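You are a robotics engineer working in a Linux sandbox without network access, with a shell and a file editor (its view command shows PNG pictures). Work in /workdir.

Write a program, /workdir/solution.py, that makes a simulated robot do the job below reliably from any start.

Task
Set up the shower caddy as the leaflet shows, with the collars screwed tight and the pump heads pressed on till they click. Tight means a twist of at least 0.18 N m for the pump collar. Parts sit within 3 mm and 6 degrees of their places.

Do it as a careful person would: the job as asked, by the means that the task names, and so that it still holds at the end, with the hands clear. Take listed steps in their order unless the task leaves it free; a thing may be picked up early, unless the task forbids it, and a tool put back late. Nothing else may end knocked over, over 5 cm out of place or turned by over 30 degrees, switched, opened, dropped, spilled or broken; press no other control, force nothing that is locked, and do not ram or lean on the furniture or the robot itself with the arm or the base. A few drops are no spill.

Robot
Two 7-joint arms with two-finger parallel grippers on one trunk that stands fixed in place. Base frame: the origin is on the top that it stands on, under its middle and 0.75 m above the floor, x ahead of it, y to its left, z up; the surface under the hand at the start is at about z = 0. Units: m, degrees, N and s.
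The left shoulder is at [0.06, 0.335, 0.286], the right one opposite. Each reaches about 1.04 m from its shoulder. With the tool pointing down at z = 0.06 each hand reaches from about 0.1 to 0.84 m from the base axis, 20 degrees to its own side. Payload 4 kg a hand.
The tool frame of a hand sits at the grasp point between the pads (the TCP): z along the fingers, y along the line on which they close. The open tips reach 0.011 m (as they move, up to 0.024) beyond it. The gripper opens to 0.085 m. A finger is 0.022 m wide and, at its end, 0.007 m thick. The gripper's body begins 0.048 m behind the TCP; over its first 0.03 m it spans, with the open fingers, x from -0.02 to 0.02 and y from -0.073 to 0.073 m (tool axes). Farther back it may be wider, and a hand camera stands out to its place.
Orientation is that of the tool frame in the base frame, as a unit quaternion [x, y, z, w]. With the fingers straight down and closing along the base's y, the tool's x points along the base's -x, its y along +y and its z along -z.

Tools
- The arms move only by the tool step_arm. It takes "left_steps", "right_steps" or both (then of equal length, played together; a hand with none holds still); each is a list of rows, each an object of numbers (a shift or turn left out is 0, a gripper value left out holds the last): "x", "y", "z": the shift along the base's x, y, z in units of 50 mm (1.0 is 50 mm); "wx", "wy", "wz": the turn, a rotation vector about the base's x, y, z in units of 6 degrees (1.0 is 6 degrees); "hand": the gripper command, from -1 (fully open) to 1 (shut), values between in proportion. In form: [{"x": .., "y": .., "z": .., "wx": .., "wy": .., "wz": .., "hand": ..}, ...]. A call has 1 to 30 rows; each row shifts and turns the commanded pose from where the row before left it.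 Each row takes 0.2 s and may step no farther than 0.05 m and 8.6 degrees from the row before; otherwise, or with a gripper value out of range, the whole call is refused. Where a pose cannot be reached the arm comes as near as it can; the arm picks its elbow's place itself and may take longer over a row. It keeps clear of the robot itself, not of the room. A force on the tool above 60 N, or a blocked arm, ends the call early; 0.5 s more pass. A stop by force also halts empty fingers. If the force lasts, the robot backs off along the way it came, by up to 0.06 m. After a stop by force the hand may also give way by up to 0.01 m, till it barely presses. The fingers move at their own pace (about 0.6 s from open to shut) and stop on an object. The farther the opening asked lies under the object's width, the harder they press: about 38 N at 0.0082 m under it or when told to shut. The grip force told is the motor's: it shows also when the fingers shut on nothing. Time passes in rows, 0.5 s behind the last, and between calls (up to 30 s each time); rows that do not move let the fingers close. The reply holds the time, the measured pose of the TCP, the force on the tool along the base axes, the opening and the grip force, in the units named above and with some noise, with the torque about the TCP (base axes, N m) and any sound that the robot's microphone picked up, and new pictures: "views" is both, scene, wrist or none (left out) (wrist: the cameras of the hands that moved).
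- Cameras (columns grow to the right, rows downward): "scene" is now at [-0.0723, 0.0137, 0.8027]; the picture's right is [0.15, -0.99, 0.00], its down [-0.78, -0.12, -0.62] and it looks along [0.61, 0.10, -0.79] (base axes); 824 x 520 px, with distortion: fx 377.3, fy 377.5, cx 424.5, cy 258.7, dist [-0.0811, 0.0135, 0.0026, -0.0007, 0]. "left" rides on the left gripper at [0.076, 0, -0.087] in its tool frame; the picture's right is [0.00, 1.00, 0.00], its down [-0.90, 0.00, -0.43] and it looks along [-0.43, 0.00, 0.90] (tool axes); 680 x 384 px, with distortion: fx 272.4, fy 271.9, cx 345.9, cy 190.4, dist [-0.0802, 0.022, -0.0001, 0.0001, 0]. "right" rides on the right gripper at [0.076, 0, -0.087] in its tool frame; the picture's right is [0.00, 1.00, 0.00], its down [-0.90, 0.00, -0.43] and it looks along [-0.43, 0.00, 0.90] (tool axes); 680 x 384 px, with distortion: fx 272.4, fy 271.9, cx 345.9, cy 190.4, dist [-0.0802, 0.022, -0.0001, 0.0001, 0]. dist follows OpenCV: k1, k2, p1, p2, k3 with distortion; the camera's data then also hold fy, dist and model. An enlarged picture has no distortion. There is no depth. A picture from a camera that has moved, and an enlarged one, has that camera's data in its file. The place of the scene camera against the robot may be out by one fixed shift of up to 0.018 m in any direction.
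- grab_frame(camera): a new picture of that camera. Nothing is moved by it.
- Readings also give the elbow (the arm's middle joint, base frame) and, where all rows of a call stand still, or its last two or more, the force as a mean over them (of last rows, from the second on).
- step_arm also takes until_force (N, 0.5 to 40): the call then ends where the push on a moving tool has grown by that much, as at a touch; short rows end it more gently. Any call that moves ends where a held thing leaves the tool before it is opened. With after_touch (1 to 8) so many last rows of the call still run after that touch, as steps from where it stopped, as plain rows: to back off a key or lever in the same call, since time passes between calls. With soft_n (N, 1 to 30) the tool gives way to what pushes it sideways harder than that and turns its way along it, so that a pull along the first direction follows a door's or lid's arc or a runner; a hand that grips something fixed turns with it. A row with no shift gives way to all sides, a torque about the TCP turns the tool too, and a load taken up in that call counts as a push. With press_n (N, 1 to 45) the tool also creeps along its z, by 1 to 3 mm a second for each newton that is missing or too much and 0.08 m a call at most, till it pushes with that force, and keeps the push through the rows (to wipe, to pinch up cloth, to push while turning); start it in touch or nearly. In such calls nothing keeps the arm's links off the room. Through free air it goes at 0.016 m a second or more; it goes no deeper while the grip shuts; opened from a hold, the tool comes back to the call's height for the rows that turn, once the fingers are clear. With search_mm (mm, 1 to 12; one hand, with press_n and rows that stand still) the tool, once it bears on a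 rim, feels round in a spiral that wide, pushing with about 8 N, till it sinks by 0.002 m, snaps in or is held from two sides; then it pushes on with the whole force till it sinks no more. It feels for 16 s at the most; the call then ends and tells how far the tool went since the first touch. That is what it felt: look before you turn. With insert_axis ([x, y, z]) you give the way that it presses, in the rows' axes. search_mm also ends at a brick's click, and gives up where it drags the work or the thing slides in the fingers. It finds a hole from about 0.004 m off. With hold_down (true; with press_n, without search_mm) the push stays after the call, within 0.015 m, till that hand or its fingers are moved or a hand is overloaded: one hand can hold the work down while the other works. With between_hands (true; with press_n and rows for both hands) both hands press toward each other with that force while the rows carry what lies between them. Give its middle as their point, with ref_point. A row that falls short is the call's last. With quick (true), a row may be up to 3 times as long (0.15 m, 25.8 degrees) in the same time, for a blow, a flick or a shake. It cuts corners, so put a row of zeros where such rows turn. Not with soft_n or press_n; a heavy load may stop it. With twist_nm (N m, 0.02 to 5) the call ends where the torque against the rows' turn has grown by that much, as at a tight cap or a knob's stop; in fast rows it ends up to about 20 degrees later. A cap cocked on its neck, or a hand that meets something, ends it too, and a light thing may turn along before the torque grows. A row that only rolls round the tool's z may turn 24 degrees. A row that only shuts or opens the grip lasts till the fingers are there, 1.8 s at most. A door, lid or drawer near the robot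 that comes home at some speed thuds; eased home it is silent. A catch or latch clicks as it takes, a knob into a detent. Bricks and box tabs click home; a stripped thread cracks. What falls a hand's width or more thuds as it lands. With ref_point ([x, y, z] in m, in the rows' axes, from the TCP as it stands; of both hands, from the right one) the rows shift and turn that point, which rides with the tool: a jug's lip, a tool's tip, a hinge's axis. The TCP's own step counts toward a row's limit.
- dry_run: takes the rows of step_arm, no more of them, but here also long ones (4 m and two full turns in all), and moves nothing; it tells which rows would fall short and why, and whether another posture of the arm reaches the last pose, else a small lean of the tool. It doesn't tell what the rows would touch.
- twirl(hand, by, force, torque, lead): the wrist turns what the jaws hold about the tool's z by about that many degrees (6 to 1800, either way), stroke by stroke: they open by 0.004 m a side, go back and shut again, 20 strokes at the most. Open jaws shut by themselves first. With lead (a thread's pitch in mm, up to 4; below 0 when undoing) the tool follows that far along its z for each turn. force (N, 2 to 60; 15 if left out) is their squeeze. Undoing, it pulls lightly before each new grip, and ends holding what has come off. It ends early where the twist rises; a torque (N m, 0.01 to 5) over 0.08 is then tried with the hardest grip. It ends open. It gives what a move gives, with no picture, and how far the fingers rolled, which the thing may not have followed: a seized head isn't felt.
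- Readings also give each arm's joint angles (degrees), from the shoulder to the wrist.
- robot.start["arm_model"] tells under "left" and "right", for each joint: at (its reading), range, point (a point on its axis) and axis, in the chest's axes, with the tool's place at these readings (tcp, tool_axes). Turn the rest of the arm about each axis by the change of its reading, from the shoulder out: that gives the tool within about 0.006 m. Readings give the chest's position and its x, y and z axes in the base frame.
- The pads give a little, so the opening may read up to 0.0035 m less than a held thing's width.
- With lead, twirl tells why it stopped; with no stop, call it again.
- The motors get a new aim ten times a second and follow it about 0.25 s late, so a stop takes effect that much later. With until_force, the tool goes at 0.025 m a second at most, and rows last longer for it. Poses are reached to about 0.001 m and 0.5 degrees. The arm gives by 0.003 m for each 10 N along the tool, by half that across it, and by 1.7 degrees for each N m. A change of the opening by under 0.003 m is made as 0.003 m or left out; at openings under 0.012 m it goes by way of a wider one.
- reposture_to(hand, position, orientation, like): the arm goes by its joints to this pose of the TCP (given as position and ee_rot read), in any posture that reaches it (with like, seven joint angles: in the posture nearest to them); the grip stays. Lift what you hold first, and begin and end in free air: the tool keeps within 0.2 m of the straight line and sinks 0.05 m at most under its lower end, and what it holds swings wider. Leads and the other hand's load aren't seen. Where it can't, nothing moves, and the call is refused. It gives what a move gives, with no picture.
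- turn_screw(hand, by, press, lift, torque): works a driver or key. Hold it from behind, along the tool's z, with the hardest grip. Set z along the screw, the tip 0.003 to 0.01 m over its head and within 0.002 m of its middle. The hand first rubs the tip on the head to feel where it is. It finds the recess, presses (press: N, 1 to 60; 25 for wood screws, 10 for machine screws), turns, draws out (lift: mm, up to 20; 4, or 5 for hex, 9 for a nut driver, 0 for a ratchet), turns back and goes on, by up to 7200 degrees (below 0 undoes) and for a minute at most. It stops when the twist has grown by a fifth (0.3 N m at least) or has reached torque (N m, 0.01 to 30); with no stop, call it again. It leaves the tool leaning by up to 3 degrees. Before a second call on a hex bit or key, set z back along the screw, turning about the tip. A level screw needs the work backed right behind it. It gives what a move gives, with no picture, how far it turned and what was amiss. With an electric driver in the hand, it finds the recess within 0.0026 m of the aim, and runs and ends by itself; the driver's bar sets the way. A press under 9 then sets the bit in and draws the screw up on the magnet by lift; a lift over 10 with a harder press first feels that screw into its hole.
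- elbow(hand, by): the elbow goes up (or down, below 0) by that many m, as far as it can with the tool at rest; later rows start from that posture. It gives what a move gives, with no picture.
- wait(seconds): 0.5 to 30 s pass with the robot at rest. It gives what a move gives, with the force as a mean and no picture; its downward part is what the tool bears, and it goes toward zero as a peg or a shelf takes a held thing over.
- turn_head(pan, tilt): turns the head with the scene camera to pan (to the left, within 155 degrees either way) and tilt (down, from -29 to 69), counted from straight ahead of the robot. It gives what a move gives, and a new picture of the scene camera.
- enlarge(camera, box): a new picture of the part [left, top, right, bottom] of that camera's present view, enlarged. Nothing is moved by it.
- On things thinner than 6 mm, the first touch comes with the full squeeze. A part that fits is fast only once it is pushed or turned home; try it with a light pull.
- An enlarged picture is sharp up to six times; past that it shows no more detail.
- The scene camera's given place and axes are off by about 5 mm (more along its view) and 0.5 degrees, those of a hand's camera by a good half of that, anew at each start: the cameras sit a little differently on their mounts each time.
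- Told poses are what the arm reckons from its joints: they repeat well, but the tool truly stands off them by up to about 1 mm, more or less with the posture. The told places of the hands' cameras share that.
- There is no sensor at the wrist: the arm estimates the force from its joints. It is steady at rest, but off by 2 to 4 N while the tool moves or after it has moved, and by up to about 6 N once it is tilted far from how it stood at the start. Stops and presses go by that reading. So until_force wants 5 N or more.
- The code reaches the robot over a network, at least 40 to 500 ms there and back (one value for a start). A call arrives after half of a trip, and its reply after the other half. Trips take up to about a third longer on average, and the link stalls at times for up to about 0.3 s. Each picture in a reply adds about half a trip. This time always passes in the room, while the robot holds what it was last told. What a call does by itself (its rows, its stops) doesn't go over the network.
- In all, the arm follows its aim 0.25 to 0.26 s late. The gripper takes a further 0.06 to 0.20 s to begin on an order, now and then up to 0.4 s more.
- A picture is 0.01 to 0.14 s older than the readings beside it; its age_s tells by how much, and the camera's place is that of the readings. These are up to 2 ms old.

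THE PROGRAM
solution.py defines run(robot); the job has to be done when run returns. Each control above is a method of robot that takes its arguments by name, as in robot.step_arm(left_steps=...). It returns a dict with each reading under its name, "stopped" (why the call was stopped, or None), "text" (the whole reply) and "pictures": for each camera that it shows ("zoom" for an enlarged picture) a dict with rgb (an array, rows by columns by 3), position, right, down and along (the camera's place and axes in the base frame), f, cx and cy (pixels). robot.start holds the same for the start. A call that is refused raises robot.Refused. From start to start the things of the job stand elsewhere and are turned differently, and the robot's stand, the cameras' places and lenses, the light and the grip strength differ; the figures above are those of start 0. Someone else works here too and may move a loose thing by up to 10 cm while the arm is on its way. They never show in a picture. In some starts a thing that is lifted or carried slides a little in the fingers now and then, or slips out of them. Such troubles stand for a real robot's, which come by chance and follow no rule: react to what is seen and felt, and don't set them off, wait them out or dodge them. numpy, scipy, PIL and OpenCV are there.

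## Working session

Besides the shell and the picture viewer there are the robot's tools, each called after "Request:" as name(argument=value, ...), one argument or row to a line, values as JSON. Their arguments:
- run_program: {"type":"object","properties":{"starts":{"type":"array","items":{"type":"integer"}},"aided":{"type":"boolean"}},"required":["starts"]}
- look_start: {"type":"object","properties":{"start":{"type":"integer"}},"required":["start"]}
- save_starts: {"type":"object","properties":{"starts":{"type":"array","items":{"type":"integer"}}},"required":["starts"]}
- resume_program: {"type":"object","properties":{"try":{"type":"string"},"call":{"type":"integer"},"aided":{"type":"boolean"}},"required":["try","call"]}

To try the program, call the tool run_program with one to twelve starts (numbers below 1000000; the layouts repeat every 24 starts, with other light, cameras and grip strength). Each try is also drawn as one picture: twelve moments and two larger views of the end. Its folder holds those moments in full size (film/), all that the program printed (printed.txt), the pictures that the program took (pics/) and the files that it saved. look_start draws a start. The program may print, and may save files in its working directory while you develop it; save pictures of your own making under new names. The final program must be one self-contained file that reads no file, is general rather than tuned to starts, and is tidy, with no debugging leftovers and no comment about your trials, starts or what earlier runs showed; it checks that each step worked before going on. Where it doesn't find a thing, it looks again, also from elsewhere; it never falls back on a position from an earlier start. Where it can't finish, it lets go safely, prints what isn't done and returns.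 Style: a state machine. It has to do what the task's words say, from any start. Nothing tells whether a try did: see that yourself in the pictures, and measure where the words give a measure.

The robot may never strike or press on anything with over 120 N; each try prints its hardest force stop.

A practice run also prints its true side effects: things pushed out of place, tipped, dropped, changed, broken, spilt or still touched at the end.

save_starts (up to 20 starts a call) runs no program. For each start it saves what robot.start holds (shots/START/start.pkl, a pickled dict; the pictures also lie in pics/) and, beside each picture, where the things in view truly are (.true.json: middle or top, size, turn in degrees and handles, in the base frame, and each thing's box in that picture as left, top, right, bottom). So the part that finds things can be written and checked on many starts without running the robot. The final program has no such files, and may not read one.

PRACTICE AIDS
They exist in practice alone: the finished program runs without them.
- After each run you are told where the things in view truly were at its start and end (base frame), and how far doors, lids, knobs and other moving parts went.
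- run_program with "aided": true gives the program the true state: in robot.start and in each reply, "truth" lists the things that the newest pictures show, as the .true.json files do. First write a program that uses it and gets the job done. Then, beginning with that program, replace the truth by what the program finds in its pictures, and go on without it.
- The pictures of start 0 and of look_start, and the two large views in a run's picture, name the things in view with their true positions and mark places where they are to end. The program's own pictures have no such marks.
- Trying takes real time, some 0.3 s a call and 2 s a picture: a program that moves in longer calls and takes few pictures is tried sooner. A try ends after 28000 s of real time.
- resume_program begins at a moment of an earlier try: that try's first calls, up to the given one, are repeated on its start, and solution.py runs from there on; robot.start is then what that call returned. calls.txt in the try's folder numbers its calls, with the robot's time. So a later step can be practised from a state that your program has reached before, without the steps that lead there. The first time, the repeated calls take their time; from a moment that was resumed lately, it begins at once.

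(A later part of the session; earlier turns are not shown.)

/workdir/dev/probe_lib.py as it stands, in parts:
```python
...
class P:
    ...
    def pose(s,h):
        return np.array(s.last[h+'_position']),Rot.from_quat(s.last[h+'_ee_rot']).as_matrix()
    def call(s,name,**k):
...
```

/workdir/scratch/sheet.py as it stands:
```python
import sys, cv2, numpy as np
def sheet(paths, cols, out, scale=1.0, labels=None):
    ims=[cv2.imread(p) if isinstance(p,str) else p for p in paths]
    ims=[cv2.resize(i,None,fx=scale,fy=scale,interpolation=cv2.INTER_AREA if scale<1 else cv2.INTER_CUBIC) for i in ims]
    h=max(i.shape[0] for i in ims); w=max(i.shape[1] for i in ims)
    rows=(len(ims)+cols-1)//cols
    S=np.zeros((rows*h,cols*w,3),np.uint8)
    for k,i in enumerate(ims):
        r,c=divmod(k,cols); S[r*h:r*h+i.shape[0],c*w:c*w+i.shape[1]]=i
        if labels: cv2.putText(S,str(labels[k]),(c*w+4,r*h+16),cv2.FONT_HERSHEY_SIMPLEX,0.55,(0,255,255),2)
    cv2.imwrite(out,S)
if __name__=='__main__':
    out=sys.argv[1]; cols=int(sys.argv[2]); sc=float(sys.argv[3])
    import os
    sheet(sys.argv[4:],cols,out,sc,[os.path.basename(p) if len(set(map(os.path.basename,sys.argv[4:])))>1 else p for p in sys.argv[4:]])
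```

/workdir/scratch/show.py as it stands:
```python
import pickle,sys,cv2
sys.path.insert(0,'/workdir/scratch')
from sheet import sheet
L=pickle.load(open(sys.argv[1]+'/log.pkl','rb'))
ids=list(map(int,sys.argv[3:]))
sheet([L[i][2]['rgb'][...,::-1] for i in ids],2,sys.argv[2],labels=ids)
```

Request:
run_program(
  starts=[9,0],
  aided=true,
)

```text
start 9: the program ran to its end; ended at 113 s after 40 calls; force stops 0; side effects: none; picture: runs/006_start9/film.png
truly, at the start (base frame, m): shower caddy middle [0.481, -0.153, 0.015], turned 59.0 degrees; refill bottle middle [0.607, -0.424, 0.068], turned -137.0 degrees; pump tube middle [0.422, 0.114, 0.084], turned 83.0 degrees; name plate middle [0.481, -0.395, 0.021], turned 88.0 degrees; refill bottle middle [0.406, -0.392, 0.068], turned 88.0 degrees; pump tube middle [0.422, 0.189, 0.084], turned 96.0 degrees; name plate middle [0.476, -0.545, 0.021], turned 88.0 degrees; refill bottle middle [0.395, -0.573, 0.068], turned 119.0 degrees; pump tube middle [0.422, 0.264, 0.084], turned 101.0 degrees; name plate middle [0.479, -0.47, 0.021], turned 88.0 degrees; drip dish middle [0.543, -0.592, 0.022], turned 176.0 degrees; soap grid middle [0.626, -0.517, 0.02], turned 172.0 degrees; olive soap middle [0.525, -0.386, 0.023], turned 176.0 degrees; hand brush middle [0.473, 0.167, 0.021], turned 5.0 degrees; pump collar middle [0.616, 0.29, 0.019], turned -33.0 degrees; pump head middle [0.558, 0.112, 0.032], turned 81.0 degrees
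truly, at the end (base frame, m): shower caddy middle [0.481, -0.153, 0.015], turned 59.0 degrees; refill bottle middle [0.607, -0.424, 0.068], turned -137.0 degrees; pump tube middle [0.422, 0.114, 0.084], turned 83.0 degrees; name plate middle [0.481, -0.395, 0.021], turned 88.0 degrees; refill bottle middle [0.406, -0.392, 0.068], turned 88.0 degrees; pump tube middle [0.422, 0.189, 0.084], turned 96.0 degrees; name plate middle [0.476, -0.545, 0.021], turned 88.0 degrees; refill bottle middle [0.395, -0.573, 0.068], turned 119.0 degrees; pump tube middle [0.422, 0.264, 0.084], turned 101.0 degrees; name plate middle [0.479, -0.47, 0.021], turned 88.0 degrees; drip dish middle [0.543, -0.592, 0.022], turned 176.0 degrees; soap grid middle [0.626, -0.517, 0.02], turned 172.0 degrees; olive soap middle [0.525, -0.386, 0.023], turned 176.0 degrees; hand brush middle [0.473, 0.167, 0.021], turned 5.0 degrees; pump collar middle [0.616, 0.29, 0.019], turned -33.0 degrees; pump head middle [0.558, 0.112, 0.032], turned 81.0 degrees
move left [0.4443 0.119  0.42  ] err [-0.1  0.1  0.8] 0.16 q [5.9, 21.0, -37.3, 63.8, 12.7, 98.8, 140.7] t 1.4
move right [ 0.4991 -0.3353  0.42  ] err [-0.8  0.3  0.3] 0.11 q [29.5, 20.6, 49.0, 66.0, -15.6, 99.7, -165.1] t 3.1
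goto left [0.5  0.36 0.42] err [0.3 0.  0.5] q [-5.  9.  0. 78. -1. 82.  5.] dq [-0.8  0.2 -1.  -0.4  0.3  0.3  0. ] dt 7.7 None
goto right [ 0.5  -0.36  0.42] err [0.2 0.2 0.3] q [-5.  9.  0. 78. -1. 82.  5.] dq [ 1.5  0.   1.9 -0.1 -0.3  0.1  0.2] dt 9.4 None
goto left [0.47  0.183 0.338] err [-0.1 -0.5  0.1] q [ 25.   1.   0. 106.  11.  48. -24.] dq [-13.   -0.  -13.3   0.2   0.5  -0.2  -0.4] dt 3.4 None
goto left [0.623 0.164 0.317] err [-0.5  0.1 -0.3] q [16. 43.  0. 40. -0. 99. -9.] dq [-1.  -0.3 -2.4  0.8  1.4 -0.5 -0.9] dt 4.5 None
goto left [0.491 0.052 0.313] err [ 0.1 -0.4  0.1] q [35. 31.  0. 64.  4. 87. 62.] dq [-1.  -0.5 -1.8  0.8  0.8 -0.4 -0.6] dt 5.1 None
goto left [0.522 0.305 0.313] err [-0.3 -0.1 -0.5] q [ -0.  22.   0.  78.  -5.  80. -82.] dq [ 0.8 -0.2  1.1  0.4 -0.3 -0.4  0.5] dt 8.7 None
goto left [0.42  0.189 0.328] err [0.1 0.1 0.1] q [ 20.  13.   0.  87.  -1.  83. 167.] dq [-0.6 -0.3 -0.9  0.3  0.3 -0.2 -0.3] dt 14.1 None
goto left [0.45 0.4  0.42] err [-0.2  0.1 -0.5] q [-12.   2.   0.  84.  -3.  81.  12.] dq [ 6.2  0.   6.6  0.1 -0.2 -0.   0.2] dt 9.3 None
goto right [ 0.442 -0.469  0.338] err [ 0.2 -0.3 -0.7] q [-29.  -3.   0. 110. -15.  50.  34.] dq [ 0.5  0.4  0.4 -0.2  0.1 -0.2 -0.2] dt 2.5 None
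goto right [ 0.596 -0.474  0.317] err [ 0.2  0.4 -0.5] q [-15.  37.   0.  52.   1.  93.  13.] dq [ 0.8  0.3  1.7 -0.4 -1.1  0.2  0.5] dt 4.2 None
goto right [ 0.474 -0.597  0.313] err [ 0.4 -0.4  0.1] q [-35.  27.   0.  70.  -4.  85. -56.] dq [ 1.6  0.3  2.6 -0.6 -1.   0.2  0.8] dt 5.1 None
goto right [ 0.483 -0.343  0.313] err [-0.3  0.  -0.2] q [ 1. 16.  0. 86.  5. 78. 86.] dq [-0.9 -0.1 -1.2  0.3  0.5 -0.3 -0.5] dt 8.6 None
goto right [ 0.392 -0.467  0.328] err [-0.1  0.1 -0.4] q [ -22.    9.    0.   93.    1.   82. -161.] dq [ 4.1  0.   5.  -0.  -1.  -0.2  1.3] dt 13.9 None
goto right [ 0.45 -0.4   0.42] err [0.  0.3 0. ] q [-12.   2.   0.  84.  -3.  81.  12.] dq [-8.8  0.3 -9.4 -0.3  0.6 -0.1 -0.6] dt 10.2 None

start 0: the program ran to its end; ended at 99 s after 34 calls; force stops 0; side effects: none; picture: runs/006_start0/film.png
truly, at the start (base frame, m): shower caddy middle [0.527, -0.036, 0.015], turned -23.0 degrees; refill bottle middle [0.706, -0.312, 0.068], turned 131.0 degrees; pump tube middle [0.268, 0.071, 0.084], turned 132.0 degrees; name plate middle [0.689, -0.223, 0.021], turned 135.0 degrees; refill bottle middle [0.612, -0.276, 0.068], turned -129.0 degrees; pump tube middle [0.217, 0.127, 0.084], turned 132.0 degrees; refill bottle middle [0.8, -0.489, 0.025], turned -45.0 degrees; pump tube middle [0.167, 0.182, 0.084], turned 132.0 degrees; name plate middle [0.742, -0.276, 0.021], turned 135.0 degrees; drip dish middle [0.913, -0.277, 0.022], turned -102.0 degrees; soap grid middle [0.803, -0.209, 0.02], turned 135.0 degrees; olive soap middle [0.75, -0.156, 0.023], turned 135.0 degrees; hand brush middle [0.363, 0.257, 0.054], turned 132.0 degrees; pump collar middle [0.316, 0.114, 0.019], turned 132.0 degrees; pump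 head middle [0.368, 0.161, 0.032], turned 132.0 degrees; pump collar middle [0.212, 0.226, 0.019], turned -67.0 degrees
truly, at the end (base frame, m): shower caddy middle [0.527, -0.036, 0.015], turned -23.0 degrees; refill bottle middle [0.706, -0.312, 0.068], turned 131.0 degrees; pump tube middle [0.268, 0.071, 0.084], turned 132.0 degrees; name plate middle [0.689, -0.223, 0.021], turned 135.0 degrees; refill bottle middle [0.612, -0.276, 0.068], turned -129.0 degrees; pump tube middle [0.217, 0.127, 0.084], turned 132.0 degrees; name plate middle [0.795, -0.329, 0.021], turned 135.0 degrees; refill bottle middle [0.8, -0.489, 0.025], turned -45.0 degrees; pump tube middle [0.167, 0.182, 0.084], turned 132.0 degrees; name plate middle [0.742, -0.276, 0.021], turned 135.0 degrees; drip dish middle [0.913, -0.277, 0.022], turned -102.0 degrees; soap grid middle [0.803, -0.209, 0.02], turned 135.0 degrees; olive soap middle [0.75, -0.156, 0.023], turned 135.0 degrees; hand brush middle [0.363, 0.257, 0.054], turned 132.0 degrees; pump collar middle [0.316, 0.114, 0.019], turned 132.0 degrees; pump head middle [0.368, 0.161, 0.032], turned 132.0 degrees
move left [0.4337 0.1525 0.42  ] err [-0.4  0.6  0.1] 0.16 q [-3.9, 18.3, -43.9, 68.8, 12.7, 97.4, 143.1] t 1.5
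move right [ 0.4226 -0.1821  0.42  ] err [ 0.1  0.1 -0.2] 0.26 q [-15.9, 17.3, -54.9, 72.6, 14.2, 96.9, 144.0] t 2.8
goto left [0.5  0.36 0.42] err [ 0.5 -0.4  0.3] q [-5.  9.  0. 78. -1. 82.  5.] dq [ 0.2  0.1  0.1 -0.2  0.1  0.  -0.2] dt 7.9 None
goto right [ 0.5  -0.36  0.42] err [-0.1 -0.2  0.4] q [-5.  9.  0. 78. -1. 82.  5.] dq [-3.1  0.3 -3.8 -0.5  0.7  0.3 -0.4] dt 7.8 None
goto left [0.253 0.159 0.338] err [ 0.1  0.1 -0.2] q [  70.   -2.    0.  109.   25.   84. -117.] dq [-6.5 -0.5 -6.7  0.4 -0.4  0.1  0.2] dt 8.0 None
goto left [0.368 0.262 0.317] err [ 0.2 -0.1  0.1] q [ 10.   3.   0. 102.  -2.  77. -52.] dq [ 1.2 -0.2  1.3  0.2  0.1 -0.1 -0.2] dt 4.9 None
goto left [0.366 0.089 0.313] err [ 0.2 -0.5 -0. ] q [39. 15.  0. 88.  1. 82.  9.] dq [-1.7 -0.4 -2.3  0.5  0.4 -0.2 -0.6] dt 4.8 None
goto left [0.195 0.278 0.313] err [ 0.1  0.1 -0.6] q [  15.  -26.    0.  124.   -2.   79. -147.] dq [-4.8 -0.3 -2.2  0.1 -1.2  0.1  2.9] dt 9.4 None
goto left [0.216 0.125 0.328] err [ 0.3  0.1 -0.1] q [ 48.  -6.   0. 109.  -4.  78.  91.] dq [ 2.4 -0.4  1.8  0.4  0.3  0.2 -0.5] dt 13.5 None
goto left [0.45 0.4  0.42] err [-0.1 -0.2  0.3] q [-12.   2.   0.  84.  -3.  81.  12.] dq [ 2.2  0.1  2.4 -0.2 -0.2  0.1  0.2] dt 5.6 None
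goto right [ 0.69  -0.275  0.338] err [ 0.2 -0.  -0.3] q [ -5.  32.   0.  64. -21.  68.  55.] dq [-0.9  0.1 -1.7 -0.2  1.3 -0.2 -0.8] dt 3.5 None
goto right [ 0.625 -0.159  0.313] err [-0.   0.8  0.6] q [ 19.  39.   0.  49.   4.  90. 116.] dq [-0.9 -0.1 -2.4  0.1  1.6  0.2 -0.9] dt 4.7 None
goto right [ 0.654 -0.311  0.328] err [-0.2  0.   0.2] q [   3.   45.    0.   35.    2.  103. -137.] dq [ 0.4  0.1  1.5 -0.3 -1.1  0.3  0.6] dt 14.4 None
goto right [ 0.45 -0.4   0.42] err [ 0.3  0.3 -0.2] q [-12.   2.   0.  84.  -3.  81.  12.] dq [-3.8  0.4 -4.  -0.5  0.2  0.3 -0.4] dt 9.2 None
```

```bash
cd /workdir; python3 scratch/show.py runs/006_start9 scratch/a.png 1 2 4 6 8 14; python3 - <<'E'
import pickle,cv2
L=pickle.load(open('runs/006_start0/log.pkl','rb'))
import sys; sys.path.insert(0,'scratch')
from sheet import sheet
sheet([L[i][2]['rgb'][...,::-1] for i in (0,2)],2,'scratch/b.png')
E
```

```text
(no output)
```

View /workdir/scratch/a.png

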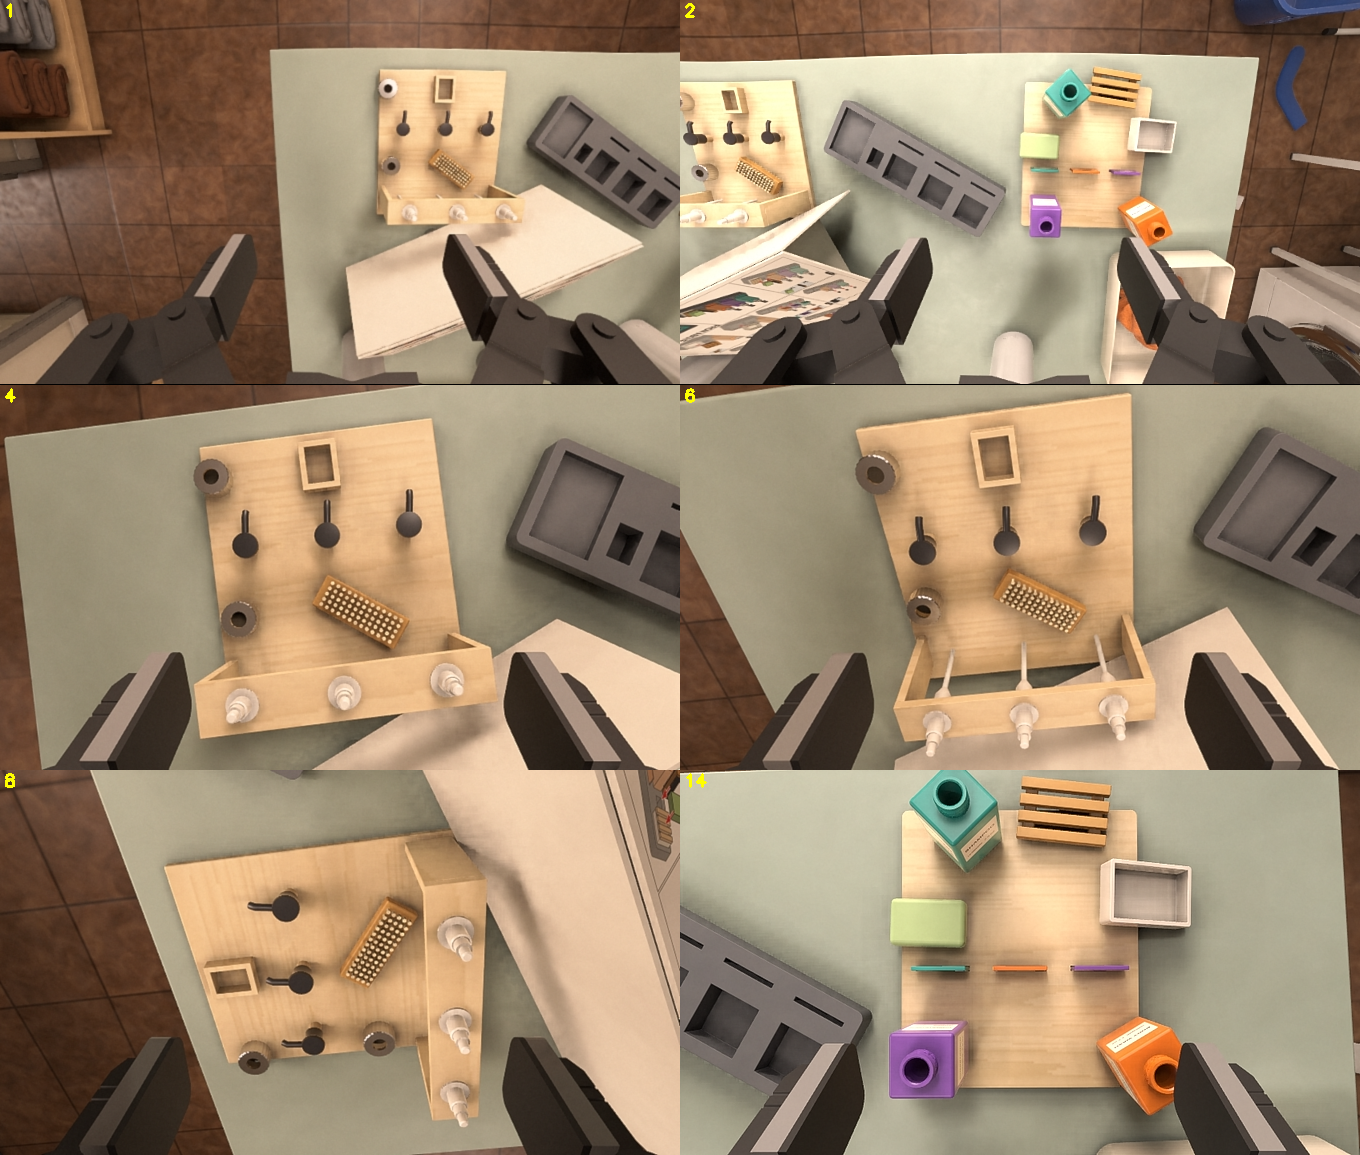

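View /workdir/scratch/b.png

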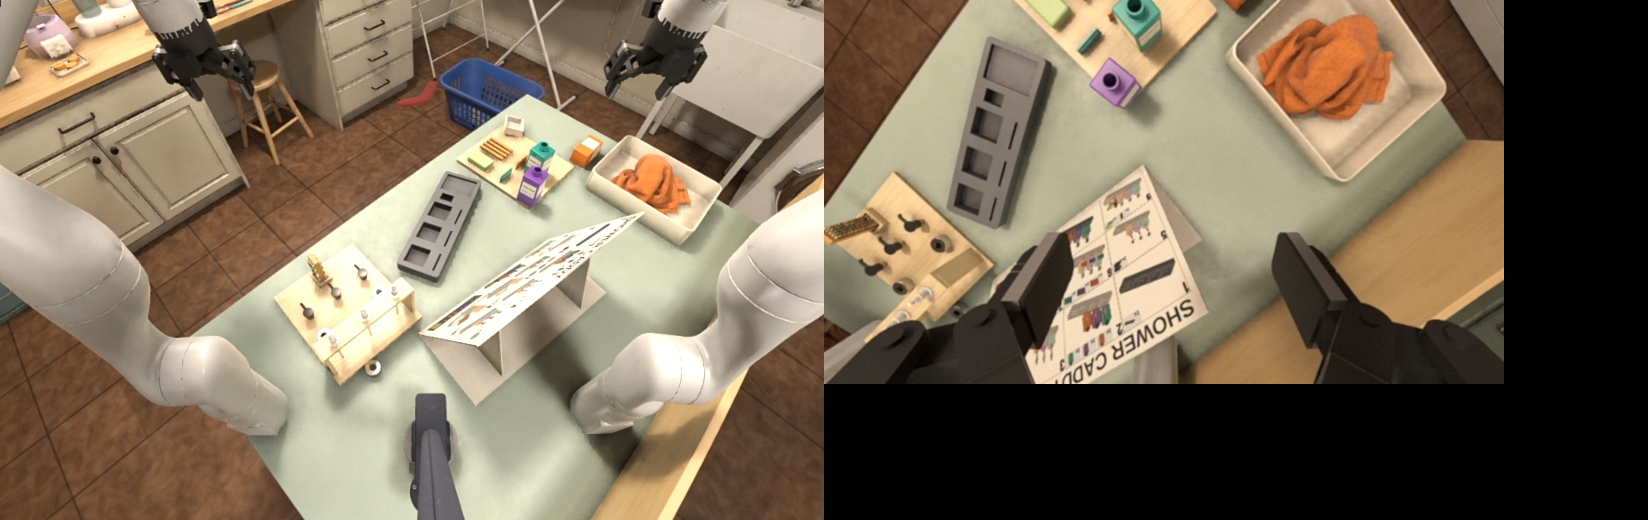

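```bash
cd /workdir
cat > scratch/rect.py <<'E'
import pickle,cv2,numpy as np
from scipy.spatial.transform import Rotation as Rot
def proj(p,X):
    R=np.c_[p['right'],p['down'],p['along']]; c=(X-p['position'])@R
    x,y=c[...,0]/c[...,2],c[...,1]/c[...,2]
    if 'dist' in p:
        k1,k2,p1,p2,k3=p['dist']; r=x*x+y*y; k=1+k1*r+k2*r*r
        x,y=x*k+2*p1*x*y+p2*(r+2*x*x),y*k+p1*(r+2*y*y)+2*p2*x*y
    return p['f']*x+p['cx'],p.get('fy',p['f'])*y+p['cy']
def rect(p,c,yaw,w,h,res,grid=0.01,R=None):
    if R is None: R=Rot.from_euler('z',yaw,degrees=True).as_matrix()
    xs=np.arange(-w,w,res); ys=np.arange(h,-h,-res); X,Y=np.meshgrid(xs,ys)
    P=np.stack([X,Y,0*X],-1)@R.T+c
    u,v=proj(p,P)
    im=cv2.remap(p['rgb'][...,::-1].copy(),u.astype('f'),v.astype('f'),cv2.INTER_CUBIC)
    if grid:
        o=im.copy()
        for x in np.arange(-int(w/grid),int(w/grid)+1)*grid:
            i=int(round((x+w)/res)); cv2.line(o,(i,0),(i,im.shape[0]),(0,255,255) if round(x/grid)%5 else (0,0,255),1)
            if round(x/grid)%2==0: cv2.putText(im,str(int(round(x*1000))),(i-10,10),0,0.35,(255,0,0),1)
        for y in np.arange(-int(h/grid),int(h/grid)+1)*grid:
            i=int(round((h-y)/res)); cv2.line(o,(0,i),(im.shape[1],i),(0,255,255) if round(y/grid)%5 else (0,0,255),1)
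            if round(y/grid)%2==0: cv2.putText(im,str(int(round(y*1000))),(0,i+4),0,0.35,(255,0,0),1)
        im=cv2.addWeighted(im,0.75,o,0.25,0)
    return im
E
python3 - <<'E'
import sys; sys.path.insert(0,'scratch')
from rect import *
L=pickle.load(open('runs/005_start22/log.pkl','rb'))
# pixel convention: align zoom with full
for a,b in((0,1),(0,2),(12,17),(12,19),(36,38),(41,43)):
    A,B=L[a][2],L[b][2]
    v,u=np.mgrid[:B['rgb'].shape[0],:B['rgb'].shape[1]]
    d=np.stack([(u-B['cx'])/B['f'],(v-B['cy'])/B['f'],u*0+1],-1)@np.c_[B['right'],B['down'],B['along']].T*0.35+B['position']
    uu,vv=proj(A,d); W=cv2.remap(A['rgb'],uu.astype('f'),vv.astype('f'),cv2.INTER_CUBIC)
    g=lambda i,s:cv2.GaussianBlur(cv2.cvtColor(i,cv2.COLOR_RGB2GRAY).astype('f'),(0,0),s)
    z=B['f']/A['f']
    _,M=cv2.findTransformECC(g(W,1),g(B['rgb'],z*.7),np.eye(2,3,dtype='f'),cv2.MOTION_TRANSLATION)
    print(z,M[:,2],(B['position']-A['position'])*1000)
a=rect(L[1][2],np.array([.501,-.13,.03]),-162,.18,.065,.00025); b=rect(L[2][2],np.array([.501,-.13,.03]),-162,.18,.065,.00025)
a[:,720:]=b[:,720:]
cv2.imwrite('scratch/a.png',a)
E
```

```text
2.5840675477239357 [0.5894738 2.0647218] [-0.1  0.   0.3]
2.5693832599118944 [-0.46213374  1.4472831 ] [-0.1 -0.2  0.4]
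3.653083700440529 [-0.27492782  1.5218289 ] [0.3 0.3 0.2]
4.275697503671072 [-0.5049644  1.4005685] [0.3 0.3 0.2]
6.052496328928048 [-1.1943243  2.013208 ] [-0.1  0.3  0.1]
7.033406754772394 [3.55879   5.4770837] [ 0.6 -0.1  0.1]
```

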